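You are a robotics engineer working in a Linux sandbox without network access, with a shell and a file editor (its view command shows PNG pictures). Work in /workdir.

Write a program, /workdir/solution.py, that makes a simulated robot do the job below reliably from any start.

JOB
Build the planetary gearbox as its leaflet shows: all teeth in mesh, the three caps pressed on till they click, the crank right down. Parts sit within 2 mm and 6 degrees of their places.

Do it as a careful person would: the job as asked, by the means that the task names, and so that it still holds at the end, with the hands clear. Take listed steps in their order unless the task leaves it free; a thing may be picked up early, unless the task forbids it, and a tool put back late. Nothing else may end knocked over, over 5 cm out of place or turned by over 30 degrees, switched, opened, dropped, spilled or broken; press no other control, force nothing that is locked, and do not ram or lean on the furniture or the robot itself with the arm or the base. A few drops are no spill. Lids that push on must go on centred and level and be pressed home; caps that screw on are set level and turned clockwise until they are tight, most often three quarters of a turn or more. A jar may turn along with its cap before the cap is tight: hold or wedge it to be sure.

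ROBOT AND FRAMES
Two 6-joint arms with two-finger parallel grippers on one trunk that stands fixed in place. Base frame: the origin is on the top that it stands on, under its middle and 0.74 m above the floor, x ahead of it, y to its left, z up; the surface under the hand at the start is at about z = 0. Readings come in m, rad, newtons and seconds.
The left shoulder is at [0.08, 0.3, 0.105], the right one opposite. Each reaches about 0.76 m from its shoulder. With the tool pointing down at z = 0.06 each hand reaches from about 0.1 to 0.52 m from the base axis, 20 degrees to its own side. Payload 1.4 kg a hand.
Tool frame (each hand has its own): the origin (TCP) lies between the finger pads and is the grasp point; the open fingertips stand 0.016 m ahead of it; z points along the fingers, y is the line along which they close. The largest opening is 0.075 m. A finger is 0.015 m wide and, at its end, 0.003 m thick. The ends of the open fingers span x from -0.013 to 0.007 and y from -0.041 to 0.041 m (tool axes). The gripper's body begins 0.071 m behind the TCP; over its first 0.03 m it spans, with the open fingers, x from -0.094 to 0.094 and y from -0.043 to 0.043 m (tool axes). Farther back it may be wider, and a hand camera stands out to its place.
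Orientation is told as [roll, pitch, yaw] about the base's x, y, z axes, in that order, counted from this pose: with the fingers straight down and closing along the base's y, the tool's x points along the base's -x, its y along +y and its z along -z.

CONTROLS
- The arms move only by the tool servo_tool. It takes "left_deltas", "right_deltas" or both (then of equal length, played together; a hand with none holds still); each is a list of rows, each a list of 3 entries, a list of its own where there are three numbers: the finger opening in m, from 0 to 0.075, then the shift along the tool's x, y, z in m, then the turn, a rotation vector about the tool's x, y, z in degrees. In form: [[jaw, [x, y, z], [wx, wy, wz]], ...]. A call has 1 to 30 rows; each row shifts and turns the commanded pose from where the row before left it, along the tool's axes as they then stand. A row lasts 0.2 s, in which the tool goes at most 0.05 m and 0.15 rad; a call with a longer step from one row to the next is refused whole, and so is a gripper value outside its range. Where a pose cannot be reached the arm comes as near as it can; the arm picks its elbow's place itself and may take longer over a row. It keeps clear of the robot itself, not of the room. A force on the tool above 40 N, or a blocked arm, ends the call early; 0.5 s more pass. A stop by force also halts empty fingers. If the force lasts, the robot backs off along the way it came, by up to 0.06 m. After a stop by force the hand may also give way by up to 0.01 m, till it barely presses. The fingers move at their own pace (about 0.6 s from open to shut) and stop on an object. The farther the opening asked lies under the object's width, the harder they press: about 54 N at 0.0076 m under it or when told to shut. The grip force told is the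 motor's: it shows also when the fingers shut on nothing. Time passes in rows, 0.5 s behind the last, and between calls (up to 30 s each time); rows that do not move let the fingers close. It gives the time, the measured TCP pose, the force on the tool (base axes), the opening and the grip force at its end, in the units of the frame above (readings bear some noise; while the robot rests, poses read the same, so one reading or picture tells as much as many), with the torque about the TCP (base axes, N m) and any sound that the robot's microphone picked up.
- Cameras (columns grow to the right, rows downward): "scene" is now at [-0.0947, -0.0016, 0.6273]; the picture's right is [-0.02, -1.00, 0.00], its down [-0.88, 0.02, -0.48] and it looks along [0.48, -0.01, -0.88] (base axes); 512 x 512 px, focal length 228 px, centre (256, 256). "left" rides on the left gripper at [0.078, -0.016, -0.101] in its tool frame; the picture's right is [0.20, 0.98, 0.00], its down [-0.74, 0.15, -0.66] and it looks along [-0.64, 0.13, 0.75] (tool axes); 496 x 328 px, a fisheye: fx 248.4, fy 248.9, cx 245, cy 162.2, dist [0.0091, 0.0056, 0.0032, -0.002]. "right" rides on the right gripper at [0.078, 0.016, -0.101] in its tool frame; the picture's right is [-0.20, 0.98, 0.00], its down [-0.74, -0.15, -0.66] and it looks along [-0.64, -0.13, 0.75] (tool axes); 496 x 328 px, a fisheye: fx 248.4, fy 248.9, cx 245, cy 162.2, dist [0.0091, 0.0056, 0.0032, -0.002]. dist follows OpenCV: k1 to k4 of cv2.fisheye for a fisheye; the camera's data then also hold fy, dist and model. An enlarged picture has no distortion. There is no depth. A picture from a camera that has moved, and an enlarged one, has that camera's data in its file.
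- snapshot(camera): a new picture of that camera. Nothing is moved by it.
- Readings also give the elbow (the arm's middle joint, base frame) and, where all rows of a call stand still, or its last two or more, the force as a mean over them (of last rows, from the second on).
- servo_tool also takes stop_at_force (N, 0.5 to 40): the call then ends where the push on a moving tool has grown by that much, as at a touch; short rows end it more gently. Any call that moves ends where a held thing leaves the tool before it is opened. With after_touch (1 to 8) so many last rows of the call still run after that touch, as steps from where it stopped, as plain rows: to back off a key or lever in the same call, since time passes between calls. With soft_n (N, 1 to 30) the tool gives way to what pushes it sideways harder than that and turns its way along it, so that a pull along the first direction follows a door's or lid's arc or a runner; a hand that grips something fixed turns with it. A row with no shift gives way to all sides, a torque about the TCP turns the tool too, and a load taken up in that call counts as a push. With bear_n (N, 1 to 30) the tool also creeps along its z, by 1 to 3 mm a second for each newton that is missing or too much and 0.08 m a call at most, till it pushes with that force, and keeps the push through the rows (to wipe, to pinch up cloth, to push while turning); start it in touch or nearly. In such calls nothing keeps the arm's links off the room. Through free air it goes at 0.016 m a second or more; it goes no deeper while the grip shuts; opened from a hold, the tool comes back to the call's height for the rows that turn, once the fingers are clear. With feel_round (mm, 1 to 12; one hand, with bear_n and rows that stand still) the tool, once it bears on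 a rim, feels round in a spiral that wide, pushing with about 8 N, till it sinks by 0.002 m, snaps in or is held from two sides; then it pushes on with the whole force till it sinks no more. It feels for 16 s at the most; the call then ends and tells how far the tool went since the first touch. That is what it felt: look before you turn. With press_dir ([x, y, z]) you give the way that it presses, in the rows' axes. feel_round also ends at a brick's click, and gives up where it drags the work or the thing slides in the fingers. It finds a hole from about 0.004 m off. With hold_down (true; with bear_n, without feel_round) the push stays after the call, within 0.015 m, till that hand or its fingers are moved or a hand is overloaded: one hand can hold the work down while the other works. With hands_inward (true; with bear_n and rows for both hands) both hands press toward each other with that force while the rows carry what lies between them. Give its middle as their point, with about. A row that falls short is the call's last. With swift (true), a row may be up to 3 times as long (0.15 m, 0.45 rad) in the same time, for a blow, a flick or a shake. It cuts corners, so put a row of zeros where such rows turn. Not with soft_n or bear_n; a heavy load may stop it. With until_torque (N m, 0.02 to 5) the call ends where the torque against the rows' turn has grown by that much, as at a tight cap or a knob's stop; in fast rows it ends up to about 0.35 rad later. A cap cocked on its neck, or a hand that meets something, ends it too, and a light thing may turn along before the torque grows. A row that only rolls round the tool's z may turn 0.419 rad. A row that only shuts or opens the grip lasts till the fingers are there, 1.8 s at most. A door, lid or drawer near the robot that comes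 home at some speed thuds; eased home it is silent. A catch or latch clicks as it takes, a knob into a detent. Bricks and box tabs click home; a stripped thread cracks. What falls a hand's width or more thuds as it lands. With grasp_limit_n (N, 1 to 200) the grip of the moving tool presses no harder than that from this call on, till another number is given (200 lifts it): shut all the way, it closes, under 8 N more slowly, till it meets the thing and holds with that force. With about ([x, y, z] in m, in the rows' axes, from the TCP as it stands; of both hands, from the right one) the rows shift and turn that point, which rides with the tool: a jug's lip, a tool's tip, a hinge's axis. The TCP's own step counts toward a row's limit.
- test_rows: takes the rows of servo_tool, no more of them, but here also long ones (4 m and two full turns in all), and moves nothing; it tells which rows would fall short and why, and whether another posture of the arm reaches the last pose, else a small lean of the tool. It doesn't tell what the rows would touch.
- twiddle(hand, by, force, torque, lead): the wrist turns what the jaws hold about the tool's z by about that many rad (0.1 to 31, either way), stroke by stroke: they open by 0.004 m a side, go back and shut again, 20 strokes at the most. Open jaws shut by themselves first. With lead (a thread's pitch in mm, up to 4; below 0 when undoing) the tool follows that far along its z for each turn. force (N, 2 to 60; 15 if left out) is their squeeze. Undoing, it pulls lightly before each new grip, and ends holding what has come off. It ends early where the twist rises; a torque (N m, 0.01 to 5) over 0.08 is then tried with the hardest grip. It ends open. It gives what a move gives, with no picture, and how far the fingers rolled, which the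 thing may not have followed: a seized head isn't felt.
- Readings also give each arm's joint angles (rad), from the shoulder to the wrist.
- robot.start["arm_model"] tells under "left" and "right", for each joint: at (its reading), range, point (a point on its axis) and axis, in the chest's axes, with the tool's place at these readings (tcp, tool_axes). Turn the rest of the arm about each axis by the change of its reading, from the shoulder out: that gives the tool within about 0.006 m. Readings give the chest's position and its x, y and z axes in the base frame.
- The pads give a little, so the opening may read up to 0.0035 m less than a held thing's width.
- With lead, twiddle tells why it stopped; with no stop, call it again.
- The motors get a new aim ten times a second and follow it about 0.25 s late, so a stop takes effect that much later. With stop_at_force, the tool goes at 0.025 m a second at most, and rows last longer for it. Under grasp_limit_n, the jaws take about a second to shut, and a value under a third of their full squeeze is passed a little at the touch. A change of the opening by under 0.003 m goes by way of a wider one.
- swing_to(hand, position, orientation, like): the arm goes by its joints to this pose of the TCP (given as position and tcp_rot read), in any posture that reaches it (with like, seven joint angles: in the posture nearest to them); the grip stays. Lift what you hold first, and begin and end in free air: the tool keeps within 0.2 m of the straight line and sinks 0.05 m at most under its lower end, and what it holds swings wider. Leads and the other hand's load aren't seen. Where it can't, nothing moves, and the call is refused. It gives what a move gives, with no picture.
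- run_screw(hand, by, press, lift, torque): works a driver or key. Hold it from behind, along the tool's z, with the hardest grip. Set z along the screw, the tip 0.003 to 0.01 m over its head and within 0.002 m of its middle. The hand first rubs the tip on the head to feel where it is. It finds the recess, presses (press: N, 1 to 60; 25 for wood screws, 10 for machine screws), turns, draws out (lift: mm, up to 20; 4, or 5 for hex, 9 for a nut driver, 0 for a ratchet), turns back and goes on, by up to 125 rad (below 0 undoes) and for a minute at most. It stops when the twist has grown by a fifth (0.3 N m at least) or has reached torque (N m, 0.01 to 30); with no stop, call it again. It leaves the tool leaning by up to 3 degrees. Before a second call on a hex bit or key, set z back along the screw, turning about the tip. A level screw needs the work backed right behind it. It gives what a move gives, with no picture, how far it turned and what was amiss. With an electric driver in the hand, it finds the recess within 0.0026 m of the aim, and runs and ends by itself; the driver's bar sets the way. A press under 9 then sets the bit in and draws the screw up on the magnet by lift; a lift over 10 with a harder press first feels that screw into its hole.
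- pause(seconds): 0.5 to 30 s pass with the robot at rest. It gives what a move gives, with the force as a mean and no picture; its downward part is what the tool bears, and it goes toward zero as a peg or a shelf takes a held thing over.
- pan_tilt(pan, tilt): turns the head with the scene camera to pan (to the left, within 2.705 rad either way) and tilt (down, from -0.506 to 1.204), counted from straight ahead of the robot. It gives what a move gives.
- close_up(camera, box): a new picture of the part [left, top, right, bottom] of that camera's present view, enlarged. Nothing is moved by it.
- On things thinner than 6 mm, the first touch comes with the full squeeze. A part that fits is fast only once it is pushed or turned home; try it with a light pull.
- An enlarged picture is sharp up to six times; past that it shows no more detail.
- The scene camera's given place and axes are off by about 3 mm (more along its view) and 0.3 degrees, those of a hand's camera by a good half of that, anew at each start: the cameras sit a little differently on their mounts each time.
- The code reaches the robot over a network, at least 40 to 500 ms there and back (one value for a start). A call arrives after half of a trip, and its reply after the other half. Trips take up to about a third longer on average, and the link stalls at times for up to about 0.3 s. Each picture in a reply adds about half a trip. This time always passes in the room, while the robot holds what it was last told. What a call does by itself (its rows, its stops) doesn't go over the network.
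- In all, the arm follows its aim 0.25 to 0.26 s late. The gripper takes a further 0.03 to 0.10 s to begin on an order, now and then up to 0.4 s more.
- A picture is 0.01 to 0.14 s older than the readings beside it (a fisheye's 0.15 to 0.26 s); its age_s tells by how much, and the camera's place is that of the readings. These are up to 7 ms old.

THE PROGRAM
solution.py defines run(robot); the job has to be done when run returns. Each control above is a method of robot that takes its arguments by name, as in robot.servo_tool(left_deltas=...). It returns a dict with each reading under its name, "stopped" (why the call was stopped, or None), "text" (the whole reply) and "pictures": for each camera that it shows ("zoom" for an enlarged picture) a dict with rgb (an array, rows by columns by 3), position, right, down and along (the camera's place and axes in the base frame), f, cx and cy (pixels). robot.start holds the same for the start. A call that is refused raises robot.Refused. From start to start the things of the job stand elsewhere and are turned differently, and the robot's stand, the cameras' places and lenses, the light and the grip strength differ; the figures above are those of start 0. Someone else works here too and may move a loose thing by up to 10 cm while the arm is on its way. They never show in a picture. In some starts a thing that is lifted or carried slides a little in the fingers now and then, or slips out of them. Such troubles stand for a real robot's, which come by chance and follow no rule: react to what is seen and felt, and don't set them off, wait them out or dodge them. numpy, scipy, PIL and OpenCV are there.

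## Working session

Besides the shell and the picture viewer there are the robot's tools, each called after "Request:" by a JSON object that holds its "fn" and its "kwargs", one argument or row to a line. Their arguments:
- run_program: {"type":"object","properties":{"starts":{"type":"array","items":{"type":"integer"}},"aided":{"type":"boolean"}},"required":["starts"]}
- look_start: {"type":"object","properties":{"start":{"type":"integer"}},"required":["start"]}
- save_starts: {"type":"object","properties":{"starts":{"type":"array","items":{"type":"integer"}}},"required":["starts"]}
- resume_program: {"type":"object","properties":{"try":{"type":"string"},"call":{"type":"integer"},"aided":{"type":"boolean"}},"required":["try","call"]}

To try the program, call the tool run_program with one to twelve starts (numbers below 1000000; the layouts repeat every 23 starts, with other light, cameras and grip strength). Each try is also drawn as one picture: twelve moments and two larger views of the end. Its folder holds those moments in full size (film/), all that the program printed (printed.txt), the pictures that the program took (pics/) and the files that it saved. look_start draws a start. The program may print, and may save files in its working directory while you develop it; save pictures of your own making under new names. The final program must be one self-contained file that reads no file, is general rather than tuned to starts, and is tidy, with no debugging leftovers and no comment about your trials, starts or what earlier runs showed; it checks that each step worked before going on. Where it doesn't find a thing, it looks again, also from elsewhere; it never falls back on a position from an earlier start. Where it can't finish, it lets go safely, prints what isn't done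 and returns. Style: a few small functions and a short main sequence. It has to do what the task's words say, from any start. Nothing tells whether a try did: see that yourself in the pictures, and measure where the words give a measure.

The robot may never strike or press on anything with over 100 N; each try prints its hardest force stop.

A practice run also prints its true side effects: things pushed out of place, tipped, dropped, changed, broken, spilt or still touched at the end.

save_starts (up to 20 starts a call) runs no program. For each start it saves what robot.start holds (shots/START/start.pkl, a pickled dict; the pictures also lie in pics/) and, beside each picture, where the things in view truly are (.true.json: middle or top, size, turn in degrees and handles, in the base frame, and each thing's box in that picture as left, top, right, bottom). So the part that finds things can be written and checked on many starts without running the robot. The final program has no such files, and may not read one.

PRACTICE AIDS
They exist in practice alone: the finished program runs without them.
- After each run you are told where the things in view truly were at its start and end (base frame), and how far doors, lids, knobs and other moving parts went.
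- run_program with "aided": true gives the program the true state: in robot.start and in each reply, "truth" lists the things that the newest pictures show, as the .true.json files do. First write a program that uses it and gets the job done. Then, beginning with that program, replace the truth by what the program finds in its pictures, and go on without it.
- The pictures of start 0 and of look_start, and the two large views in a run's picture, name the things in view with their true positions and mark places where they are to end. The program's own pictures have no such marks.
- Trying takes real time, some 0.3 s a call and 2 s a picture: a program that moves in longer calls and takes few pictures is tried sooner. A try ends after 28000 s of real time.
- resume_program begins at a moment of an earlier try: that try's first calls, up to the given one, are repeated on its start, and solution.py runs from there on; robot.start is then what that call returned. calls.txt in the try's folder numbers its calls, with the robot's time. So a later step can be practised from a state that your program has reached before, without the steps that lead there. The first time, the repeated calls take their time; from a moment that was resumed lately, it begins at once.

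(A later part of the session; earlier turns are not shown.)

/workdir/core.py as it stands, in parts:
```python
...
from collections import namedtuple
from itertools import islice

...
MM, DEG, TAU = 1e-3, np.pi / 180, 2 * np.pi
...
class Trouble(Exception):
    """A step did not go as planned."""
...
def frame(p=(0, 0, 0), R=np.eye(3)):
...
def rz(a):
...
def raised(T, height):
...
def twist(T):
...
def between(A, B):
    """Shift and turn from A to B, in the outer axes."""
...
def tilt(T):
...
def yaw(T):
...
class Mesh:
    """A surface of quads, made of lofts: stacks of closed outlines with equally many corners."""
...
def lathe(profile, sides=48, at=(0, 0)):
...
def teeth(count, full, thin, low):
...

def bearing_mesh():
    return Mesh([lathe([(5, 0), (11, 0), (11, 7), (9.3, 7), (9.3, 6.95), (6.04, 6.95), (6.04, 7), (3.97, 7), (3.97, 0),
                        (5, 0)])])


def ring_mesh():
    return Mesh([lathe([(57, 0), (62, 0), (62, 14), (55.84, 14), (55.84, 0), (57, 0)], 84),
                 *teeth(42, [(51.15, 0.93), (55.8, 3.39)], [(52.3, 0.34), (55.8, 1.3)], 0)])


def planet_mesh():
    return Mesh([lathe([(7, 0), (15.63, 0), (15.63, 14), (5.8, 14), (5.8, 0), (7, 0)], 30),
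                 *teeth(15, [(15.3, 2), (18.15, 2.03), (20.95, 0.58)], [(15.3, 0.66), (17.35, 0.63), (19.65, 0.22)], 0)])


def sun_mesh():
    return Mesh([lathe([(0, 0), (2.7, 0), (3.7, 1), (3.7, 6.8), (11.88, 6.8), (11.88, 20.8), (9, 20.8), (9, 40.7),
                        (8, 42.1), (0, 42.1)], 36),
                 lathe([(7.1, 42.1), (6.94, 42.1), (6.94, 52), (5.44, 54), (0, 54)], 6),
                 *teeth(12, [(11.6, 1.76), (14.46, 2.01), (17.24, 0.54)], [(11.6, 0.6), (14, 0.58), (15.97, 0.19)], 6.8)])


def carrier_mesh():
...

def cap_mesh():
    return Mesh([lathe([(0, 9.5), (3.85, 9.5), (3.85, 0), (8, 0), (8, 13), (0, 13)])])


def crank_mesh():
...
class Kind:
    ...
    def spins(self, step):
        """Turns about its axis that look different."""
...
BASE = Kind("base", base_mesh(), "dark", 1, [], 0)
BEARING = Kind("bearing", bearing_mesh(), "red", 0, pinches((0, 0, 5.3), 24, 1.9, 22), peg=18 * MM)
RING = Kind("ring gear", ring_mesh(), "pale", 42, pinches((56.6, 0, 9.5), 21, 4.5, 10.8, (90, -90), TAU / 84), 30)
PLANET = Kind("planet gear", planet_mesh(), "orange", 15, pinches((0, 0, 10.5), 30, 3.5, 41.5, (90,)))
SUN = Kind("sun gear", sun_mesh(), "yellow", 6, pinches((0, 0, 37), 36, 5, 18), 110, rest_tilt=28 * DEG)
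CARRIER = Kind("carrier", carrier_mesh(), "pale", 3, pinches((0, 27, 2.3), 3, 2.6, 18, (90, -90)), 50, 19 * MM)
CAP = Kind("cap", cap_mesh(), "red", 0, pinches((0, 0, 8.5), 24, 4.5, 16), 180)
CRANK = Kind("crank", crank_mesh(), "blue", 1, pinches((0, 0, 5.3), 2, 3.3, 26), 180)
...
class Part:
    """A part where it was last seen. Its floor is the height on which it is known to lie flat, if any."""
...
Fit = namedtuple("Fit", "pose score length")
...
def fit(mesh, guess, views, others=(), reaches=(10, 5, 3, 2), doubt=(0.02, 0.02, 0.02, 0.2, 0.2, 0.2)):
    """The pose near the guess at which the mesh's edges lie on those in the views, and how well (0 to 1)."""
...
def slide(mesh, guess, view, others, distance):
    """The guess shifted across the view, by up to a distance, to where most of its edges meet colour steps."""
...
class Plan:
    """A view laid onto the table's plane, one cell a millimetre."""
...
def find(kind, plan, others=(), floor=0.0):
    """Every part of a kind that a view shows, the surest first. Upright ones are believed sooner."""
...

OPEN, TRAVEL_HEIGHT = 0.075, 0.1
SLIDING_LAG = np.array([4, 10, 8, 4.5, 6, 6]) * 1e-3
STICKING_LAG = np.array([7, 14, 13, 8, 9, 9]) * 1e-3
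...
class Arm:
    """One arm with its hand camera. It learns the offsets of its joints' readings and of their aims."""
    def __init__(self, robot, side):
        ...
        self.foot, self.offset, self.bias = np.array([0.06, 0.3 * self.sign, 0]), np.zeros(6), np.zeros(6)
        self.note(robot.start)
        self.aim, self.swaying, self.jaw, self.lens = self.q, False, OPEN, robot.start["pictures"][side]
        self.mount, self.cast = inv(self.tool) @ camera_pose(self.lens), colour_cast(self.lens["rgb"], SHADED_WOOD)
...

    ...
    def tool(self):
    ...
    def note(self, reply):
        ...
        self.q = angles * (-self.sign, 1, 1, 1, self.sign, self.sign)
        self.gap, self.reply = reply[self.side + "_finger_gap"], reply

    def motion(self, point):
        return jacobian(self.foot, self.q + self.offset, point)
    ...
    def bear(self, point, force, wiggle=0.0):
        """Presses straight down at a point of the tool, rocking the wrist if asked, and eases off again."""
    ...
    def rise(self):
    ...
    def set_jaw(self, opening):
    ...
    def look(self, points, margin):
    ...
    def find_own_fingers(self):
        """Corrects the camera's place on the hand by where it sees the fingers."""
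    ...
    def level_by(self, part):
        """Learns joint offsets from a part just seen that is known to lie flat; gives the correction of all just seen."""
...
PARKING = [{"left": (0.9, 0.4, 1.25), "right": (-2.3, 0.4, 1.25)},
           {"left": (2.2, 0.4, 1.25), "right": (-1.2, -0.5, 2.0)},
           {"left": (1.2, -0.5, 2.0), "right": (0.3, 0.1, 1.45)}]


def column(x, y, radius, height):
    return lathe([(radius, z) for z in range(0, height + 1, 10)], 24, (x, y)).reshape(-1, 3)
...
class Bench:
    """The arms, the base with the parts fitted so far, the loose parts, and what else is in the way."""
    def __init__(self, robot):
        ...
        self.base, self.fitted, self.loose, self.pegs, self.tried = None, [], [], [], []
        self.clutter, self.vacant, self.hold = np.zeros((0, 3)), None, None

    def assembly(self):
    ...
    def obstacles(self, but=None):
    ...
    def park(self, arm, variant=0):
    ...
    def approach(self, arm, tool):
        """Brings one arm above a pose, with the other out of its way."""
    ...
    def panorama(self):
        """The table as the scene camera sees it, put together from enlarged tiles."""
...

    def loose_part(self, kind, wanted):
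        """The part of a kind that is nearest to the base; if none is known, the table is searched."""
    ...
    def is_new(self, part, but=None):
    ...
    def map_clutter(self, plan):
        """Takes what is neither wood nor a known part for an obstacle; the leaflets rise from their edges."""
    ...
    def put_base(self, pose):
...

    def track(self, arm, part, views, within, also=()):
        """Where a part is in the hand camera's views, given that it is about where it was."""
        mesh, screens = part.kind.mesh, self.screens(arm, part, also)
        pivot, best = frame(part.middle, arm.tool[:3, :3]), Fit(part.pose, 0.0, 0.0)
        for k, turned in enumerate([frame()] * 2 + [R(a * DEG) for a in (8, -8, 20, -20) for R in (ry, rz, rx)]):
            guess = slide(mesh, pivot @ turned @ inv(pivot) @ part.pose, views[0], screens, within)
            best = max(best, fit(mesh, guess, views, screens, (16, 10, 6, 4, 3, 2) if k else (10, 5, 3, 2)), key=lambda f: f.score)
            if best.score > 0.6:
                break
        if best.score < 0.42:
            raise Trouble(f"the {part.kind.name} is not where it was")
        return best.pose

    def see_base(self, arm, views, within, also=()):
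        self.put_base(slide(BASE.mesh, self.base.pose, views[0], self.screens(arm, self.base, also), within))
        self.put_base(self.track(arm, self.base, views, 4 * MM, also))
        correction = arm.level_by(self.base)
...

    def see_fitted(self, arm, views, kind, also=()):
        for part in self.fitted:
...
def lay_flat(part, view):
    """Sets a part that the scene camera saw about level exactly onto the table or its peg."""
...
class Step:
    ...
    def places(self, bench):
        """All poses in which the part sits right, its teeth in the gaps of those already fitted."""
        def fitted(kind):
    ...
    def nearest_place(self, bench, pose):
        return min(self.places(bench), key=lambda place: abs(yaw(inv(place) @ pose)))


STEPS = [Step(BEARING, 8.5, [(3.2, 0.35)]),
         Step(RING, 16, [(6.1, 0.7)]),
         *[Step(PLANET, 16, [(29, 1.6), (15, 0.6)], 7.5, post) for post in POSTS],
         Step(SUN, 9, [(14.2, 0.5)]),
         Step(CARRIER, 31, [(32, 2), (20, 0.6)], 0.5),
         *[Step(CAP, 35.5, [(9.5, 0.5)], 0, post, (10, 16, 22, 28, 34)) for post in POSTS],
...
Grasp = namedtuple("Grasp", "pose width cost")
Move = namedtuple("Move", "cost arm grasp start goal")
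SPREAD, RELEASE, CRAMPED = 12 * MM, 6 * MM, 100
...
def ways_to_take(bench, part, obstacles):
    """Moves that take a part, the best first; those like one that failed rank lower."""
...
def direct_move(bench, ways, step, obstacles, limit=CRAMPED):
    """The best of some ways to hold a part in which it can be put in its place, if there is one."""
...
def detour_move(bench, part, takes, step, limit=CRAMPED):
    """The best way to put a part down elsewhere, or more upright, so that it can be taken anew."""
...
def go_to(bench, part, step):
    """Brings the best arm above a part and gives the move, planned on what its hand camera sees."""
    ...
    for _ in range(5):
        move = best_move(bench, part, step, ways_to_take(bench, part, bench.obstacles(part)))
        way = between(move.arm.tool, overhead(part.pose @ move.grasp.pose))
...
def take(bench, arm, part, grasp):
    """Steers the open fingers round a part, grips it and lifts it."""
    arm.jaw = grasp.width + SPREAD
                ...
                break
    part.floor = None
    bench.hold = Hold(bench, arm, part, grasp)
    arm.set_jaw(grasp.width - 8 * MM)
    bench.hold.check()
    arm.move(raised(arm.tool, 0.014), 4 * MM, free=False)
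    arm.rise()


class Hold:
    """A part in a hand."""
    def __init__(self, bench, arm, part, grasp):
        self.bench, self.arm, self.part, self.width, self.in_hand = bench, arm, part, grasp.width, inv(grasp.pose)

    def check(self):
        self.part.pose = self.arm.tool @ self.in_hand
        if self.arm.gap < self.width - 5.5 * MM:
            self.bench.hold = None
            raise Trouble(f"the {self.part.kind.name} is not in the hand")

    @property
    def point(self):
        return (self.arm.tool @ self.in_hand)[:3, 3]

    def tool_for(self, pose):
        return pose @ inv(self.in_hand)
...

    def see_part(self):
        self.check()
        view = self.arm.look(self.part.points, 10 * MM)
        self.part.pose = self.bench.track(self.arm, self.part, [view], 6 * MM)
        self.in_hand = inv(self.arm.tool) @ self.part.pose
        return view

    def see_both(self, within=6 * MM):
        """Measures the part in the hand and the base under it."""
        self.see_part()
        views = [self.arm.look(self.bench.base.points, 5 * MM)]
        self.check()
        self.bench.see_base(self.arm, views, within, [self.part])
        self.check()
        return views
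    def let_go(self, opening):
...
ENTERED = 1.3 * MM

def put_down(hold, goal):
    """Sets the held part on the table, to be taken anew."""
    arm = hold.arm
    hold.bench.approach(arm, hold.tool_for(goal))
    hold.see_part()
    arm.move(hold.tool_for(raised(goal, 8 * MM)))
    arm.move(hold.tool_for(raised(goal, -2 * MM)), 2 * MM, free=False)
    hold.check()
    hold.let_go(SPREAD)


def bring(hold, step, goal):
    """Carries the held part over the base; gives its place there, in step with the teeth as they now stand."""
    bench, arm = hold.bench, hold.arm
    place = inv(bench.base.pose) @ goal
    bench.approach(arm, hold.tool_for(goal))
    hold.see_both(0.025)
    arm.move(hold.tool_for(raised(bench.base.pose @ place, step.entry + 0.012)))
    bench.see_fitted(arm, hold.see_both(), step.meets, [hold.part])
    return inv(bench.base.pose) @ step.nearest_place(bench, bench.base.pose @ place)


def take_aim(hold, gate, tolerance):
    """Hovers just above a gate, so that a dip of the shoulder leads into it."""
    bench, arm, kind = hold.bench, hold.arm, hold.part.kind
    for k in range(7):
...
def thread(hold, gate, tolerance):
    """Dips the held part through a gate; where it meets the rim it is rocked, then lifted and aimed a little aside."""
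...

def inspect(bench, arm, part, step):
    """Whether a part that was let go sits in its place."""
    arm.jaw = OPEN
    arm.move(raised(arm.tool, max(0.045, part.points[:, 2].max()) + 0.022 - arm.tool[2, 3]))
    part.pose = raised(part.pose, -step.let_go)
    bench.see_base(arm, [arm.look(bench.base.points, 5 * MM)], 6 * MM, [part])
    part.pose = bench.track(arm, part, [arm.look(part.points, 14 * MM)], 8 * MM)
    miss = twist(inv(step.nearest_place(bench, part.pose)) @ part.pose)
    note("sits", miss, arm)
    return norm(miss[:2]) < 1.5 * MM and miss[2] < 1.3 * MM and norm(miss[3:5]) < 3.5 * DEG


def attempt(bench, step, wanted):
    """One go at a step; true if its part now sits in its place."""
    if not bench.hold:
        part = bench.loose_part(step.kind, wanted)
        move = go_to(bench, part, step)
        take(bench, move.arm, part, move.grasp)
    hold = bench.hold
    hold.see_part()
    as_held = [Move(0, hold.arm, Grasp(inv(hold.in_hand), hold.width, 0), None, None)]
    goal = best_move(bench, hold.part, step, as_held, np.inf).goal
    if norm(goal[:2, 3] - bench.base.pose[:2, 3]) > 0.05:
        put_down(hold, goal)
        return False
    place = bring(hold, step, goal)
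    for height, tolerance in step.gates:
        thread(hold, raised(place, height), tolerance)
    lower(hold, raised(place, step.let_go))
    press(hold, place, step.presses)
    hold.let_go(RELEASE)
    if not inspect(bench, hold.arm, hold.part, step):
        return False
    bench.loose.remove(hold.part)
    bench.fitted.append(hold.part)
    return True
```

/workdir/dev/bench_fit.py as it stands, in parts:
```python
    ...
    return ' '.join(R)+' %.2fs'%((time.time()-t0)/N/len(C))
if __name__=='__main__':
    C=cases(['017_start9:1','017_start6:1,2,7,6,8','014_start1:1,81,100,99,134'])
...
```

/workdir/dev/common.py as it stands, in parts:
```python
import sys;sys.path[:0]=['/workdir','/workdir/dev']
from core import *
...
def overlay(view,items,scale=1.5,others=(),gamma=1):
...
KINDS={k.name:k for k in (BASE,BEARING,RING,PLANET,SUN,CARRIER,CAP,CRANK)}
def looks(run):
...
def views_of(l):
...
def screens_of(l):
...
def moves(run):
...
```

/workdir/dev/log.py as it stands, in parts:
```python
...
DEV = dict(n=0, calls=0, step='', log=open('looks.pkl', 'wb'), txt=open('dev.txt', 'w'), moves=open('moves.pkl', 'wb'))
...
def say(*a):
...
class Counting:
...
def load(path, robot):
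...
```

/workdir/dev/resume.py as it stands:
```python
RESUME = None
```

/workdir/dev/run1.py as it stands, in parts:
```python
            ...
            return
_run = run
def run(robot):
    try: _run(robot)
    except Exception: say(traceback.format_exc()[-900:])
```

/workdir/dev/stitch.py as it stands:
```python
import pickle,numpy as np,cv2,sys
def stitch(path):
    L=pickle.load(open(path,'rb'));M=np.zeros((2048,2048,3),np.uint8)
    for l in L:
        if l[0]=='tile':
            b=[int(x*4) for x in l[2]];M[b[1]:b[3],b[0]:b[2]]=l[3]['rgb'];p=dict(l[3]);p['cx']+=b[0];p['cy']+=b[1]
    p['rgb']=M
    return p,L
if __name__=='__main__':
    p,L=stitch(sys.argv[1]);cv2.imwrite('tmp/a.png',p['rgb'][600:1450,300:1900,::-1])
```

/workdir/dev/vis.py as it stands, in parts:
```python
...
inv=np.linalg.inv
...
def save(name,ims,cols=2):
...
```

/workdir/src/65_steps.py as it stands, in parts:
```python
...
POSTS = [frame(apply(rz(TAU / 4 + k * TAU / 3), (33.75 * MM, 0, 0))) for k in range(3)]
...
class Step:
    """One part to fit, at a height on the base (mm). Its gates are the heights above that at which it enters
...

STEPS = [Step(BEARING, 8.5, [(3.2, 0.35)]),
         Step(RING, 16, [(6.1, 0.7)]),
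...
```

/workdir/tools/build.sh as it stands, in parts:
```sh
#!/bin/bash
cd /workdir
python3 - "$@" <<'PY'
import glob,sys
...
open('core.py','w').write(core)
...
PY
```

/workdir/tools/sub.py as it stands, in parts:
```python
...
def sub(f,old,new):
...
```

View /workdir/tmp/a.png

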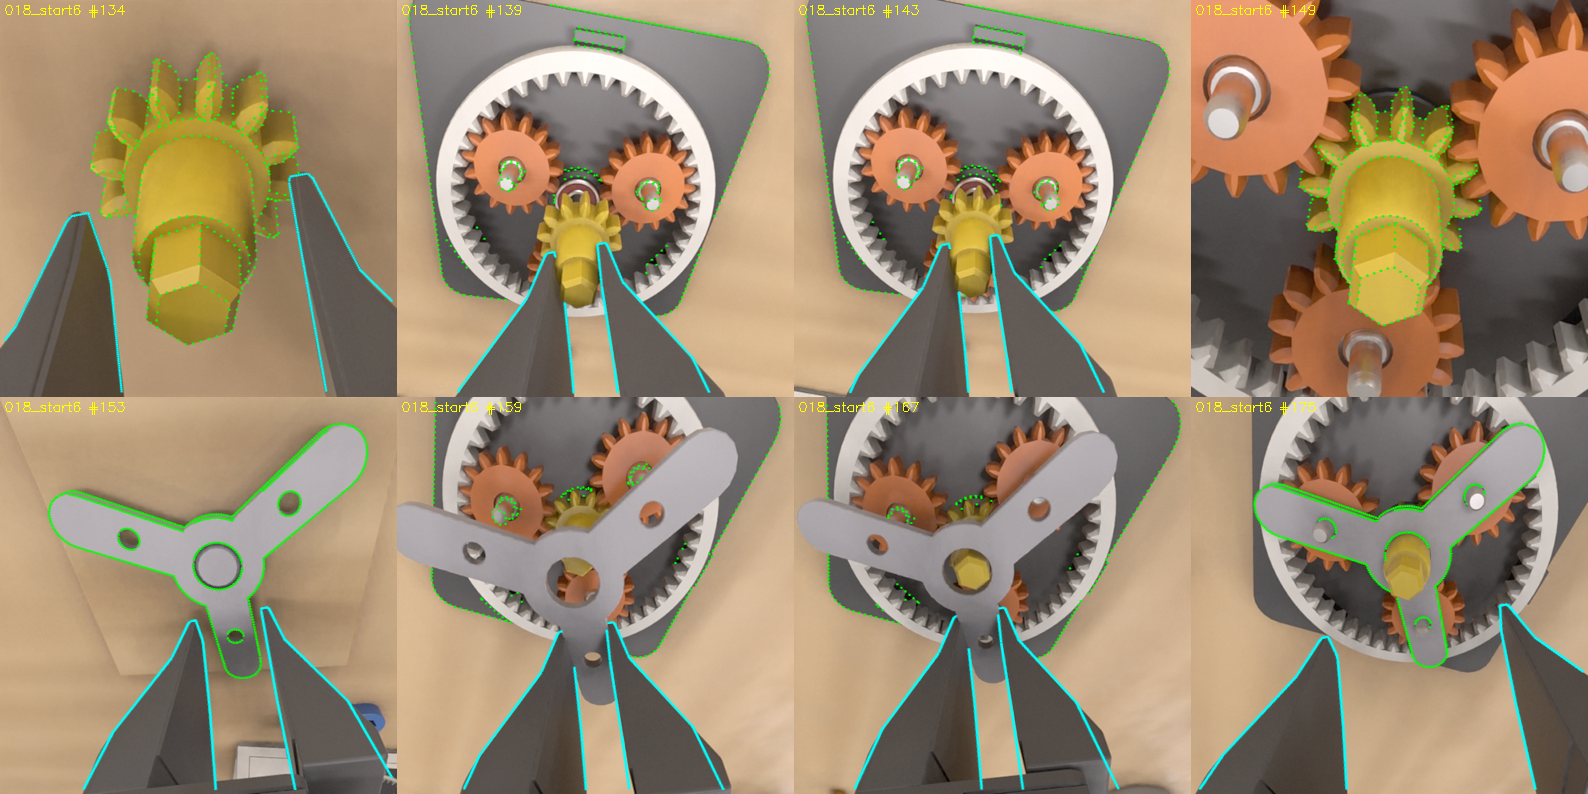

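```bash
cd /workdir && python3 - <<'E'
import sys;sys.path.insert(0,'tools')
from sub import *
fn('20','bearing_mesh','''
def bearing_mesh():
    return Mesh([lathe([(5, 0.2), (11, 0.2), (11, 7), (9.37, 7), (9.37, 6.95), (6.04, 6.95), (6.04, 7), (4, 7), (4, 0.2),
                        (5, 0.2)])])
''')
fn('20','ring_mesh','''
def ring_mesh():
    return Mesh([lathe([(57, 0), (61.8, 0), (61.8, 14), (55.64, 14), (55.64, 0), (57, 0)], 84),
                 *teeth(42, [(50.96, 0.93), (55.6, 3.37)], [(52.13, 0.34), (55.6, 1.3)], 0)])
''')
fn('20','planet_mesh','''
def planet_mesh():
    return Mesh([lathe([(7, 0), (15.7, 0), (15.7, 14), (5.84, 14), (5.84, 0), (7, 0)], 30),
                 *teeth(15, [(15.4, 1.98), (18.2, 2.04), (21.06, 0.59)], [(15.4, 0.68), (17.5, 0.62), (19.74, 0.2)], 0)])
''')
fn('20','sun_mesh','''
def sun_mesh():
    return Mesh([lathe([(0, 0), (2.7, 0), (3.7, 1), (3.7, 6.85), (11.88, 6.85), (11.88, 20.85), (9.03, 20.85),
                        (9.03, 40.7), (8, 42.1), (0, 42.1)], 36),
                 lathe([(7.1, 42.1), (6.96, 42.1), (6.96, 52), (5.44, 54), (0, 54)], 6),
                 *teeth(12, [(11.6, 1.76), (14.5, 2.01), (17.29, 0.54)], [(11.6, 0.6), (14, 0.58), (16, 0.19)], 6.85)])
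''')
fn('20','cap_mesh','''
def cap_mesh():
    return Mesh([lathe([(0, 8.7), (3.85, 8.7), (3.85, 0), (8, 0), (8, 11.58), (7, 12.13), (0, 13)])])
''')
fn('60','track','''
    def track(self, arm, part, views, within, also=()):
        """Where a part is in the hand camera's views, given that it is about where it was."""
        mesh, screens = part.kind.mesh, self.screens(arm, part, also)
        pivot, best = frame(part.middle, arm.tool[:3, :3]), Fit(part.pose, 0.0, 0.0)
        for k, turned in enumerate([frame()] * 2 + [R(a * DEG) for a in (8, -8, 20, -20) for R in (ry, rz, rx)]):
            guess = slide(mesh, pivot @ turned @ inv(pivot) @ part.pose, views[0], screens, within)
            for spin in (0, TAU / 12) if part.kind is SUN else (0,):
                pose, score, length = fit(mesh, guess @ rz(spin), views, screens, *(WIDE_FIT if k else CLOSE_FIT))
                best = max(best, Fit(pose, score - 0.3 * tilt(inv(part.pose) @ pose), length), key=lambda f: f.score)
            if best.score > 0.6:
                break
        if best.score < 0.42:
            raise Trouble(f"the {part.kind.name} is not where it was")
        return best.pose
''')
sub('60','''           {"left": (1.2, -0.5, 2.0), "right": (0.3, 0.1, 1.45)}]
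''','''           {"left": (1.2, -0.5, 2.0), "right": (0.3, 0.1, 1.45)}]
CLOSE_FIT = (10, 5, 3, 2), np.repeat([0.005, 0.025], 3)
WIDE_FIT = (16, 10, 6, 4, 3, 2), np.repeat([0.02, 0.1], 3)
''')
E
tools/build.sh; cat > dev/t8.py <<'E'
import sys;sys.path.insert(0,'/workdir/dev')
from common import *
import core,types
def retrack(l,guess=None,within=None):
    b=types.SimpleNamespace(screens=lambda *a:screens_of(l));arm=types.SimpleNamespace(tool=l['tool'])
    sc=[];f0=core.fit
    def f(*a,**k):r=f0(*a,**k);sc.append(r);return r
    core.fit=f
    try:T=Bench.track(b,arm,Part(KINDS[l['kind']],l['guess'] if guess is None else guess),views_of(l),within or l['within'])
    except Trouble:T=None
    core.fit=f0
    return T,max([r.score for r in sc if T is None or r.pose is T]),len(sc)
if __name__=='__main__':
  for a in sys.argv[1:]:
    run,ns=a.split(':');L=looks(run);hand=ns.endswith('h');a,b=map(int,ns.rstrip('h').split('-'))
    l=L[a];T=l['found'][0] if 'found' in l else l['pose'];kind=l['kind'].replace('find ','');tool=l.get('tool')
    for n in range(a+('found' in l),b+1):
        l=L[n]
        if l['kind']!=kind:continue
        g=l['tool']@inv(tool)@T if hand else T
        U,s,k=retrack(l,g)
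        if U is None:print(n,'fail %.2f'%s);continue
        d=between(g,U);print(n,d[:3]*1e3,d[3:]/DEG,'s%.2f n%d'%(s,k),'old %.2f'%l['score'],'tilt %.1f'%(tilt(U)/DEG));T=U;tool=l['tool']
E
python3 dev/t8.py 018_start9:1-8 018_start6:176-181 018_start6:209-217 018_start6:218-253h 018_start6:135-147h
```

```text
2 [-3.55  5.88 -0.27] [-3.49  4.57 -0.09] s0.81 n3 old 0.83 tilt 4.8
3 [ 1.65 -0.66  1.58] [-0.14 -0.06  0.08] s0.81 n1 old 0.85 tilt 4.9
4 [-1.17  0.12 -0.03] [0.08 0.26 0.32] s0.81 n1 old 0.85 tilt 5.0
5 [ 0.16  1.14 -0.35] [ 0.08 -0.02  0.11] s0.80 n1 old 0.54 tilt 4.9
6 [ 4.44 -2.2   0.19] [-0.76 -0.59 -0.23] s0.71 n1 old 0.71 tilt 5.1
7 [-4.28  1.59  0.03] [ 0.52  0.63 -0.04] s0.78 n1 old 0.53 tilt 5.1
8 [-0.91  0.36 -3.4 ] [-0.6   0.02  0.03] s0.73 n1 old 0.71 tilt 5.6
177 [-1.82 -0.25  3.02] [-1.25  0.82 -0.07] s0.77 n1 old 0.63 tilt 0.3
178 [0.56 1.62 0.55] [-0.08 -0.24 -0.51] s0.77 n1 old 0.62 tilt 0.3
179 [ 0.62 -0.98 -1.06] [ 0.12 -0.04  0.03] s0.70 n1 old 0.57 tilt 0.1
180 [-0.9   0.31  0.59] [-0.63  0.58 -0.09] s0.63 n1 old 0.52 tilt 0.9
181 [0.06 0.58 0.03] [-0.1   0.19 -1.11] s0.60 n2 old 0.49 tilt 1.1
210 [-2.98 -0.66  4.73] [-0.33  2.69  0.17] s0.71 n1 old 0.59 tilt 0.6
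211 [ 0.78 -0.54  0.34] [-0.   -0.01  0.19] s0.70 n1 old 0.45 tilt 0.6
212 [-0.19 -0.64 -0.58] [ 0.14  0.07 -0.2 ] s0.73 n1 old 0.59 tilt 0.7
213 [-0.57  0.62  0.42] [-0.24  0.07 -0.12] s0.73 n1 old 0.49 tilt 0.7
214 [ 0.27 -0.1  -0.71] [0.09 0.01 0.29] s0.64 n1 old 0.45 tilt 0.8
215 [ 0.65 -0.72  1.21] [ 0.08 -0.33  0.3 ] s0.70 n1 old 0.49 tilt 0.5
216 [-0.54  0.09 -1.62] [-0.11  0.44  0.06] s0.69 n1 old 0.46 tilt 0.9
217 [ 0.3  -0.09  1.12] [ 0.05 -0.47 -0.18] s0.72 n1 old 0.48 tilt 0.4
218 [-2.74  0.16  5.55] [-0.36 -7.12  1.58] s0.88 n2 old 0.57 tilt 0.7
219 [-0.07 -0.04 -0.  ] [-0.12  0.13  0.15] s0.88 n1 old 0.60 tilt 7.0
221 [ 0.14  0.03 -0.17] [-0.06  0.05  0.06] s0.69 n1 old 0.51 tilt 6.2
223 [-0.16 -0.02  0.29] [ 0.13 -0.34  0.08] s0.79 n1 old 0.55 tilt 7.5
225 [-0.01 -0.01  0.01] [-0.05  0.02 -0.  ] s0.79 n1 old 0.52 tilt 2.8
227 [ 0.01 -0.   -0.04] [-0.05  0.03 -0.05] s0.82 n1 old 0.52 tilt 9.9
229 [-0.09  0.01  0.17] [-0.03 -0.02 -0.  ] s0.81 n1 old 0.54 tilt 2.9
231 [ 0.08 -0.02 -0.13] [-0.04 -0.03 -0.02] s0.79 n1 old 0.51 tilt 2.5
233 [-0.08 -0.02  0.2 ] [-0.04  0.04  0.12] s0.82 n1 old 0.55 tilt 11.1
235 [ 0.02  0.   -0.02] [ 0.04 -0.01  0.13] s0.82 n1 old 0.57 tilt 2.7
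237 [ 0.06  0.   -0.11] [-0.06 -0.05  0.04] s0.82 n1 old 0.55 tilt 5.1
239 [-0.06 -0.02  0.12] [ 0.03 -0.01  0.02] s0.83 n1 old 0.57 tilt 2.5
241 [ 0.01 -0.01  0.03] [ 0.05 -0.03  0.19] s0.83 n1 old 0.56 tilt 2.5
243 [ 0.01  0.01 -0.01] [ 0.02 -0.05  0.19] s0.83 n1 old 0.56 tilt 2.3
245 [-0.05 -0.04  0.08] [-0.06 -0.    0.04] s0.82 n1 old 0.61 tilt 2.3
247 [ 0.04  0.01 -0.05] [-0.01 -0.05  0.04] s0.83 n1 old 0.82 tilt 2.2
249 [-0.   -0.    0.02] [ 0.01 -0.07 -0.11] s0.83 n1 old 0.82 tilt 2.2
251 [ 0.01  0.01 -0.  ] [ 0.04 -0.07  0.01] s0.83 n1 old 0.82 tilt 2.1
253 [0.01 0.01 0.01] [ 0.03 -0.05 -0.01] s0.83 n1 old 0.82 tilt 2.1
135 [ 0.   -0.13 -0.3 ] [ 0.11  0.05 -0.02] s0.64 n2 old 0.65 tilt 1.2
136 [-0.11  0.07  0.19] [ 0.16 -0.03 -0.09] s0.67 n2 old 0.67 tilt 0.4
138 [-0.09  0.08  0.2 ] [ 0.03 -0.03 -0.05] s0.67 n2 old 0.67 tilt 0.1
140 [ 0.06 -0.03 -0.15] [-0.03  0.02 -0.07] s0.67 n2 old 0.66 tilt 0.2
142 [-0.04  0.02  0.1 ] [ 0.01 -0.02 -0.09] s0.66 n2 old 0.66 tilt 0.3
144 [ 0.05 -0.01 -0.14] [ 0.    0.01 -0.05] s0.66 n2 old 0.66 tilt 1.9
146 [-0.06  0.02  0.15] [ 0.02 -0.02 -0.04] s0.69 n2 old 0.69 tilt 0.3
```

```bash
cd /workdir && cat > tmp/x.py <<'E'
import sys;sys.path.insert(0,'/workdir/dev')
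from t8 import *
L=looks('018_start6');ims=[]
for n in (134,140,149):
    l=L[n];T,s,k=retrack(l,l['pose']);v=views_of(l)[0]
    print([ '%.2f'%fit(SUN.mesh,T@rz(a*DEG),[v],screens_of(l)).score for a in (0,30,60)])
    ims+=[overlay(v,[(SUN.mesh,T)],1.3,screens_of(l))[30:620,80:560]]
save('tmp/a.png',ims,3)
for n,b in((208,207),(256,255)):
    l=L[n];B=[T for k,T in l['others'] if k=='base'][0];g=B@STEPS[7+(n>208)].seat@frame((0,0,.001))
    T,s,k=retrack(l,g);print(twist(inv(B@STEPS[7+(n>208)].seat)@T)*1e3,s)
E
python3 tmp/x.py
```

```text
['0.62', '0.52', '0.63']
['0.67', '0.56', '0.67']
['0.74', '0.62', '0.74']
[ 0.03 -0.08  1.33  2.43  1.42 -0.04] 0.8378705745836544
[-0.11 -0.63  1.66  3.71 -0.58 -0.51] 0.8496713504500082
```

View /workdir/tmp/a.png

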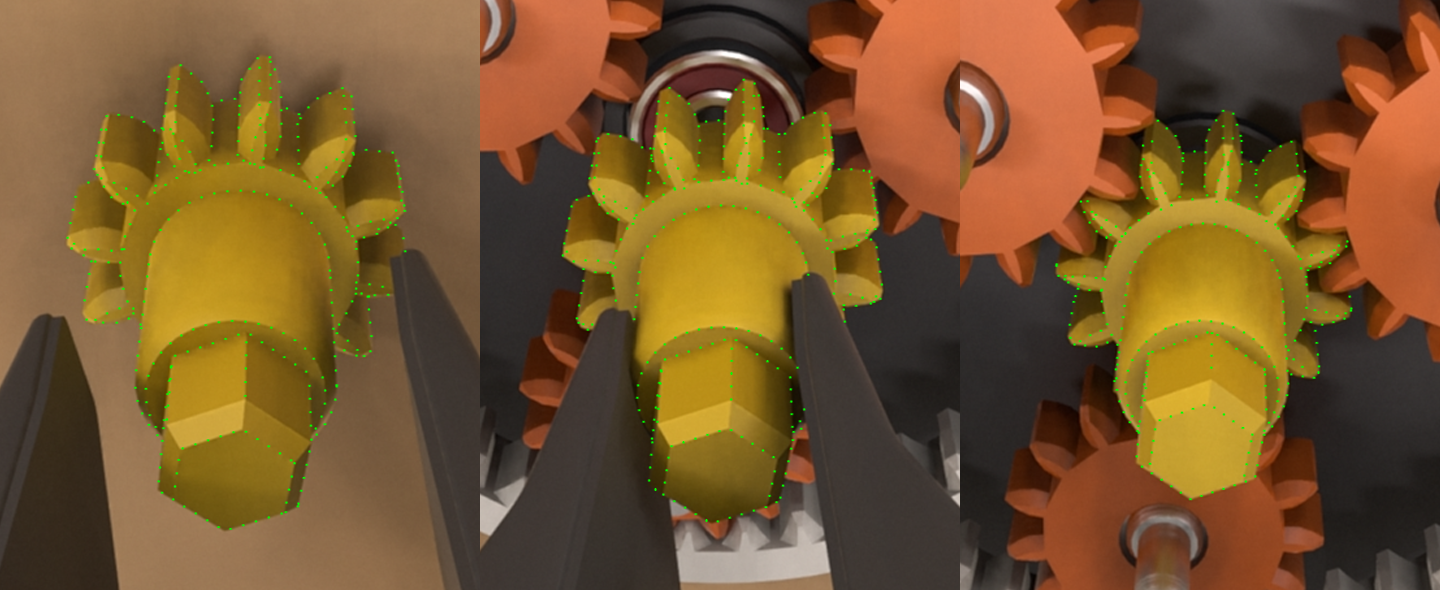

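```bash
cd /workdir && python3 - <<'E'
import sys;sys.path.insert(0,'tools')
from sub import *
s=open('src/65_steps.py').read()
s=s[:s.index('STEPS = [')]+'''STEPS = [Step(BEARING, 8.7, [(3, 0.35)]),
         Step(RING, 16.2, [(5.9, 0.7)]),
         *[Step(PLANET, 16.4, [(28.6, 1.6), (14.2, 0.6)], 7.1, post) for post in POSTS],
         Step(SUN, 9.4, [(14.2, 0.5)]),
         Step(CARRIER, 31.4, [(32, 2), (20, 0.6)], 0.5),
         *[Step(CAP, 36.6, [(8.6, 0.5)], 0, post, (17, 22, 28, 34)) for post in POSTS],
         Step(CRANK, 51.5, [(12, 0.6)], presses=(10, 16, 22, 28))]
'''
open('src/65_steps.py','w').write(s)
sub('55','0.075, 0.1\n','0.075, 0.105\n')
sub('55','''        self.note(robot.start)
''','''        self.clicked = False
        self.note(robot.start)
''')
sub('55','''        self.gap, self.reply = reply[self.side + "_finger_gap"], reply
''','''        self.gap, self.reply = reply[self.side + "_finger_gap"], reply
        self.clicked |= any(sound in str(reply.get("heard")) for sound in ("snap", "click"))
''')
sub('60','''        self.clutter, self.vacant, self.hold = np.zeros((0, 3)), None, None
''','''        self.clutter, self.vacant, self.hold, self.setbacks = np.zeros((0, 3)), None, None, 0
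''')
fn('60','survey','''
    def survey(self, wanted):
        """Parks the arms, in one way after another, till the scene camera shows the base and the next part."""
        for k in range(len(PARKING)):
            for arm in sorted(self.arms, key=lambda arm: arm.tool[2, 3]):
                self.park(arm, (self.setbacks // 3 + k) % len(PARKING))
            plan = Plan(self.panorama())
            for base in find(BASE, plan)[:1]:
                self.read(plan, base.pose, wanted[bool(self.hold):])
                if self.hold or self.nearest(wanted[0]):
                    return
        raise Trouble(f"the base and a {wanted[0].name} are not both to be seen")
''')
fn('60','read','''
    def read(self, plan, base, wanted):
        untouched = not self.base
        self.base, self.loose = self.base or Part(BASE, base, 0.0), []
        self.put_base(frame((*base[:2, 3], 0)) @ rz(yaw(base)))
        for kind in dict.fromkeys(wanted):
            parts = [Part(kind, raised(f.pose, -base[2, 3])) for f in find(kind, plan, floor=kind.peg) if f.score > 0.65]
            for part in parts if untouched else ():
                lay_flat(part, plan.view)
            self.loose += [part for part in parts if self.is_new(part)][:wanted.count(kind)]
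        self.pegs += [part.middle for part in self.loose if part.floor]
        self.map_clutter(plan)
''')
fn('60','loose_part','''
    def nearest(self, kind):
        """The loose part of a kind that is nearest to the base, if any is known."""
        parts = [part for part in self.loose if part.kind is kind]
        return min(parts, key=lambda part: norm(part.middle - self.base.middle), default=None)
''')
E
cat dev/t5.py; python3 - <<'E'
import sys;sys.path.insert(0,'/workdir/dev')
from common import *
M=moves('018_start6')
for m in M:
    if m[0] in (600,):print(m[6]['text'][:1500])
E
```

```text
from common import *
for run in sys.argv[1:]:
    s=int(run.split('start')[1]);b=Bench(Fake(s));t0=time.time()
    b.read(Plan(panoramas(run)[0]),[st.kind for st in STEPS]);print(run,len(b.loose),[(p.kind.name,int(tilt(p.pose)/DEG)) for p in b.loose if p.floor is None],'%.0fs'%(time.time()-t0))
    o=[];t0=time.time()
    for st in STEPS:
        part=[p for p in b.loose if p.kind is st.kind][0]
        for k in range(3):
            m=best_move(b,part,st,ways_to_take(b,part,b.obstacles(part)));d=bool(norm(m.goal[:2,3]-b.base.pose[:2,3])>.05)
            a=m.arm;o.append('%s%s %s c%.0f l%.0f'%('>'*d,st.kind.name[:3],a.side[0],m.cost,180-tilt(m.grasp.pose)/DEG)+(' t%.0f'%(tilt(m.goal)/DEG) if d else ''))
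            part.pose=m.goal
            if not d:break
        b.loose.remove(part);b.fitted.append(part)
    print('  ','|'.join(o),'%.0fs'%(time.time()-t0))
time: 640.1
left_position: [0.2695, 0.5654, 0.1453]
left_tcp_rot: [0.0, -0.035, 0.901]
left_wrist_force: [0.0, 0.1, 0.4]
left_mean force: [0.23, 0.17, 0.18]
left_torque: [0.04, 0.02, 0.0]
left_finger_gap: 0.0749
left_finger_force: 0.0
left_joint angles: [-0.902, 0.407, 0.0, 1.246, 1.452, 1.571, -0.002]
left_elbow: [0.137, 0.398, 0.3471]
right_position: [0.3363, -0.2245, 0.0579]
right_tcp_rot: [-0.031, 0.075, 0.372]
right_wrist_force: [2.0, 0.9, 14.7]
right_mean force: [1.47, 0.53, 15.25]
right_torque: [0.05, -0.07, 0.0]
right_finger_gap: 0.0144
right_finger_force: 59.9
right_joint angles: [0.3, 0.319, 0.0, 1.738, 1.157, 1.607, -0.072]
right_elbow: [0.158, -0.2699, 0.356]
right joints allow a turn about the tool's z of: [2.269, -2.094]
chest position: [0.0001, 0.0001, 0.105]
chest axes: [[1.0, 0.0, 0.0002], [0.0, 1.0, -0.0001], [-0.0002, 0.0001, 1.0]]
head pan, tilt: [-0.522, 1.065]
heard: snap
```

```bash
cd /workdir && python3 - <<'E'
import sys;sys.path.insert(0,'tools')
from sub import *
fn('60','see_base','''
    def see_base(self, arm, within, also):
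        view = arm.look(self.base.points, 5 * MM)
        self.put_base(slide(BASE.mesh, self.base.pose, view, self.screens(arm, self.base, also), within))
        self.put_base(self.track(arm, self.base, [view], 4 * MM, also))
        self.put_base(arm.level_by(self.base) @ self.base.pose)
''')
fn('60','see_fitted','''
    def see_fitted(self, arm, kind, also):
        """Measures how the fitted gears of a kind are turned now."""
        gears = [part for part in self.fitted if part.kind is kind]
        view = arm.look(np.vstack([gear.points for gear in gears]), 5 * MM)
        for gear in gears:
            screens, best = self.screens(arm, gear, also), Fit(gear.pose, 0.45, 0.0)
            for spin in kind.spins(10 * DEG):
                found = fit(kind.mesh, gear.pose @ rz(spin), [view], screens, *SPIN_FIT)
                if found.length > 100 and found.score > best.score + 0.04 * bool(spin):
                    best = found
            gear.pose = best.pose
''')
sub('60','WIDE_FIT = (16, 10, 6, 4, 3, 2), np.repeat([0.02, 0.1], 3)\n','WIDE_FIT = (16, 10, 6, 4, 3, 2), np.repeat([0.02, 0.1], 3)\nSPIN_FIT = (8, 5, 3, 2), (0.002, 0.002, 0.002, 0.01, 0.01, 0.2)\n')
sub('65','''        return min(self.places(bench), key=lambda place: abs(yaw(inv(place) @ pose)))
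''','''        return min(self.places(bench), key=lambda place: abs(yaw(inv(place) @ pose)))

    def miss(self, bench, part):
        return twist(inv(self.nearest_place(bench, part.pose)) @ part.pose)
''')
sub('80','''    part.floor = None
    bench.hold = Hold(bench, arm, part, grasp)
    arm.set_jaw(grasp.width - 8 * MM)
    bench.hold.check()
    arm.move(raised(arm.tool, 0.014), 4 * MM, free=False)
    arm.rise()
''','''    bench.loose.remove(part)
    bench.hold, part.floor, arm.clicked = Hold(bench, arm, part, grasp), None, False
    arm.set_jaw(grasp.width - 8 * MM)
    bench.hold.check()
''')
sub('80','round a part, grips it and lifts it.','round a part and grips it.')
sub('80','''inv(grasp.pose)

    def check(self):''','''inv(grasp.pose)
        self.lifts = 0

    def lift(self):
        self.lifts += 1
        self.arm.move(raised(self.arm.tool, 0.014), 4 * MM, free=False)
        self.arm.rise()
        self.check()

    def check(self):''')
fn('80','see_part','''
    def see_part(self):
        self.check()
        view = self.arm.look(self.part.points, 10 * MM)
        self.part.pose = self.bench.track(self.arm, self.part, [view], 6 * MM)
        self.in_hand = inv(self.arm.tool) @ self.part.pose
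''')
fn('80','see_both','''
    def see_both(self, within=6 * MM):
        """Measures the part in the hand and the base under it."""
        self.see_part()
        self.bench.see_base(self.arm, within, [self.part])
        self.check()
''')
sub('80','''        self.bench.hold = None
        self.arm.set_jaw(self.width + opening)''','''        self.bench.hold = None
        self.bench.loose.append(self.part)
        self.arm.set_jaw(self.width + opening)''')
fn('85','put_down','''
def put_down(hold, goal):
    """Sets the held part on the table, to be taken anew."""
    arm = hold.arm
    hold.bench.approach(arm, hold.tool_for(goal))
    with suppress(Trouble):
        hold.see_part()
    arm.move(hold.tool_for(raised(goal, 8 * MM)))
    arm.move(hold.tool_for(raised(goal, -3 * MM)), 2 * MM, free=False)
    hold.check()
    hold.let_go(SPREAD)
''')
sub('10','from itertools','from contextlib import suppress\nfrom itertools')
fn('85','bring','''
def bring(hold, step, goal):
    """Carries the held part over the base; gives its place there, in step with the teeth as they now stand."""
    bench, arm = hold.bench, hold.arm
    place = inv(bench.base.pose) @ goal
    bench.approach(arm, hold.tool_for(goal))
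    hold.see_both(0.025)
    if step.meets:
        bench.see_fitted(arm, step.meets, [hold.part])
    place = inv(bench.base.pose) @ step.nearest_place(bench, bench.base.pose @ place)
    arm.move(hold.tool_for(raised(bench.base.pose @ place, step.entry + 0.01)))
    hold.see_both()
    return place
''')
fn('85','lower','''
def lower(hold, place, forces):
    """Slides the held part down to a place, rocking it where it sticks."""
    for force in forces:
        if hold.miss(place)[2] < MM:
            break
        if force:
            hold.arm.bear(hold.point, force, 0.018)
        hold.arm.move(hold.tool_for(hold.bench.base.pose @ raised(place, -1.5 * MM)), 2 * MM, free=False)
        hold.see_both()
        note("lower", hold.miss(place), hold.arm)
''')
fn('85','press','''
def seat(hold, step):
    """Lowers a part that has entered, presses it ever harder till it clicks if it needs that, and lets go."""
    place = inv(hold.bench.base.pose) @ step.nearest_place(hold.bench, hold.part.pose)
    try:
        lower(hold, raised(place, step.let_go), (0,) if step.kind is CAP else (0, 5, 8))
        for force in step.presses:
            if not hold.arm.clicked:
                hold.arm.bear(hold.point, force)
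                hold.see_both()
                note("press %d" % force, hold.miss(place), hold.arm)
    finally:
        hold.let_go(RELEASE)
''')
fn('85','inspect','''
def inspect(bench, arm, part, step):
    """Whether a part that was let go sits in its place."""
    arm.jaw, on_base = OPEN, inv(bench.base.pose) @ raised(part.pose, -step.let_go)
    arm.move(raised(arm.tool, max(0.045, part.points[:, 2].max()) + 0.022 - arm.tool[2, 3]))
    bench.see_base(arm, 6 * MM, [part])
    part.pose = bench.base.pose @ on_base
    part.pose = bench.track(arm, part, [arm.look(part.points, 14 * MM)], 8 * MM)
    miss = step.miss(bench, part)
    note("sits", miss, arm)
    return norm(miss[:2]) < 2 * MM and miss[2] < (2.5 if arm.clicked else 1.6) * MM and norm(miss[3:5]) < 3.5 * DEG


def is_threaded(hold, step):
    """Whether a part that has to be pressed home is on its post already, so that it must not be pulled at."""
    if not step.presses or norm(step.miss(hold.bench, hold.part)[:2]) > 0.015:
        return False
    hold.see_both(0.015)
    miss = step.miss(hold.bench, hold.part)
    return norm(miss[:2]) < 2.5 * MM and miss[2] < step.entry - ENTERED


def deliver(hold, step):
    """Threads the held part into its place; where that cannot be done from this grip, it is put down instead."""
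    hold.lift()
    if hold.lifts <= 2:
        hold.see_part()
        move = direct_move(hold.bench, hold.ways(), step, hold.bench.obstacles(), np.inf)
        if move:
            place = bring(hold, step, move.goal)
            for height, tolerance in step.gates:
                thread(hold, raised(place, height), tolerance)
            return True
    put_down(hold, step)
    return False
''')
sub('85','''def put_down(hold, goal):
    """Sets the held part on the table, to be taken anew."""
    arm = hold.arm
''','''def put_down(hold, step):
    """Sets the held part on the table, to be taken anew."""
    arm, goal = hold.arm, detour_move(hold.bench, hold.part, hold.ways(), step, np.inf).goal
''')
sub('80','''    def tool_for(self, pose):''','''    def ways(self):
        return [Move(0, self.arm, Grasp(inv(self.in_hand), self.width, 0), None, None)]

    def tool_for(self, pose):''')
fn('85','attempt','')
s=open('src/85_place.py').read().rstrip('\n')+'\n';open('src/85_place.py','w').write(s)
fn('70','best_move','''
def best_move(bench, part, step):
    points = bench.obstacles(part)
    takes = ways_to_take(bench, part, points)
    return direct_move(bench, takes, step, points) or detour_move(bench, part, takes, step)
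''')
sub('80','best_move(bench, part, step, ways_to_take(bench, part, bench.obstacles(part)))','best_move(bench, part, step)')
open('src/90_main.py','w').write('''# ---------------------------------------------------------------- the job

ATTEMPTS = 12


def attempt(bench, step, wanted):
    """One go at a step; true if its part now sits in its place."""
    if bench.hold or not bench.nearest(step.kind):
        bench.survey(wanted)
    if not bench.hold:
        part = bench.nearest(step.kind)
        move = go_to(bench, part, step)
        take(bench, move.arm, part, move.grasp)
    hold = bench.hold
    if not (is_threaded(hold, step) or deliver(hold, step)):
        return False
    seat(hold, step)
    if not inspect(bench, hold.arm, hold.part, step):
        return False
    bench.loose.remove(hold.part)
    bench.fitted.append(hold.part)
    return True


def accomplish(bench, steps):
    """Works at the first of the steps till its part sits. After any trouble the loose parts are sought anew."""
    bench.setbacks, bench.tried = 0, []
    for _ in range(ATTEMPTS):
        try:
            if attempt(bench, steps[0], [step.kind for step in steps]):
                return True
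        except (Trouble, bench.robot.Refused) as trouble:
            print(f"Fitting the {steps[0].kind.name}: {trouble}.")
            bench.setbacks, bench.loose = bench.setbacks + 1, []
    return False


def withdraw(bench, steps):
    """Puts down what is still held and takes the hands clear."""
    if bench.hold:
        with suppress(Trouble, bench.robot.Refused):
            put_down(bench.hold, steps[0])
    for arm in bench.arms:
        with suppress(Trouble, bench.robot.Refused):
            bench.park(arm)


def run(robot):
    bench, steps = Bench(robot), list(STEPS)
    for arm in bench.arms:
        arm.find_own_fingers()
    while steps and accomplish(bench, steps):
        steps.pop(0)
    withdraw(bench, steps)
    print("Not fitted: " + ", ".join(step.kind.name for step in steps) if steps else "The gearbox is built.")
''')
open('dev/run1.py','w').write('''_run = run
_Bench = Bench
def Bench(robot):
    if not RESUME: return _Bench(robot)
    DEV['calls'] = RESUME[1]
    b = load('/workdir/runs/%s/ckpt_%d.pkl' % RESUME[:2], robot)
    for k, v in dict(setbacks=0).items(): b.__dict__.setdefault(k, v)
    for a in b.arms:
        a.__dict__.setdefault('clicked', False)
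    Arm.find_own_fingers = lambda self: True
    return b
_accomplish = accomplish
def accomplish(bench, steps):
    k = len(STEPS) - len(steps)
    if k < len(bench.fitted): return True
    if RESUME and len(RESUME) > 2 and k > RESUME[2]: return False
    return _accomplish(bench, steps)
ATTEMPTS = 5
def run(robot):
    try: _run(Counting(robot))
    except Exception: say(traceback.format_exc()[-900:])
    say('END call', DEV['calls'], 'cpu%.0f' % time.process_time())
''')
E
sed -i 's/b.read(Plan(panoramas(run)\[0\]),\[st/P=Plan(panoramas(run)[0]);b.read(P,find(BASE,P)[0].pose,[st/; s/best_move(b,part,st,ways_to_take(b,part,b.obstacles(part)))/best_move(b,part,st)/' dev/t5.py
echo "RESUME = ('018_start6', 625)" > dev/resume.py; tools/build.sh dev/log.py dev/resume.py dev/run1.py; python3 -m pyflakes core.py 2>&1 | head; sed -n '622,628p' runs/018_start6/calls.txt | cut -c1-100
```

```text
python3.13: No module named pyflakes
622 665.3 s servo_tool
623 666.5 s pause
624 666.6 s close_up
625 666.9 s close_up
626 668.6 s servo_tool
627 670.2 s servo_tool
628 671.4 s pause
```

Request:
{"fn": "resume_program", "kwargs": {
  "try": "018_start6",
  "call": 625,
  "aided": true
}}

```text
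start 6: the program ran to its end; ended at 963 s after 271 calls; force stops 0; side effects: none; picture: runs/019_start6/film.png
truly, at the start (base frame, m): gearbox base middle [0.303, -0.224, 0.023], turned -84.0 degrees; red-sealed bearing middle [0.231, -0.427, 0.022], turned -85.0 degrees; ring gear middle [0.384, -0.032, 0.007], turned -84.0 degrees; planet gear middle [0.169, -0.211, 0.007], turned 107.0 degrees; planet gear middle [0.213, -0.056, 0.007], turned -18.0 degrees; planet gear middle [0.101, -0.091, 0.007], turned 9.0 degrees; sun gear middle [0.155, -0.485, 0.027], turned -27.0 degrees; three-armed carrier middle [0.366, -0.447, 0.022], turned -77.0 degrees; crank middle [0.471, -0.374, 0.017], turned -84.0 degrees; post cap middle [0.456, -0.125, 0.007], turned 172.0 degrees; post cap middle [0.423, -0.208, 0.007], turned 68.0 degrees; post cap middle [0.415, -0.157, 0.007], turned -86.0 degrees; slatted cowl middle [0.36, 0.285, 0.01], turned -90.0 degrees; cooling fan middle [0.345, 0.385, 0.005], turned -90.0 degrees; printhead leaflet middle [0.559, 0.31, 0.133], turned -90.0 degrees; thumb nut middle [0.33, 0.185, 0.015], turned -90.0 degrees
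truly, at the end (base frame, m): gearbox base middle [0.308, -0.222, 0.023], turned -83.0 degrees; ring gear middle [0.308, -0.222, 0.024], turned -87.0 degrees; planet gear middle [0.341, -0.217, 0.024], turned 7.0 degrees; planet gear middle [0.287, -0.195, 0.024], turned 7.0 degrees; planet gear middle [0.295, -0.253, 0.024], turned -64.0 degrees; sun gear middle [0.308, -0.221, 0.037], turned 67.0 degrees; three-armed carrier middle [0.3, -0.211, 0.034], turned 37.0 degrees; crank middle [0.332, -0.218, 0.067], turned 8.0 degrees; post cap middle [0.294, -0.253, 0.043], turned 74.0 degrees; post cap middle [0.287, -0.195, 0.043], turned -78.0 degrees; new hotend middle [0.232, 0.508, 0.024], turned -90.0 degrees; hotend rest middle [0.225, 0.48, 0.012], turned -90.0 degrees; burnt hotend middle [0.232, 0.452, 0.024], turned -90.0 degrees; hotend clamp middle [0.34, 0.47, 0.007], turned -90.0 degrees; cooling fan middle [0.345, 0.385, 0.005], turned -90.0 degrees; black-sealed bearing middle [0.005, -0.753, 0.022], turned -90.0 degrees
The gearbox is built.
```

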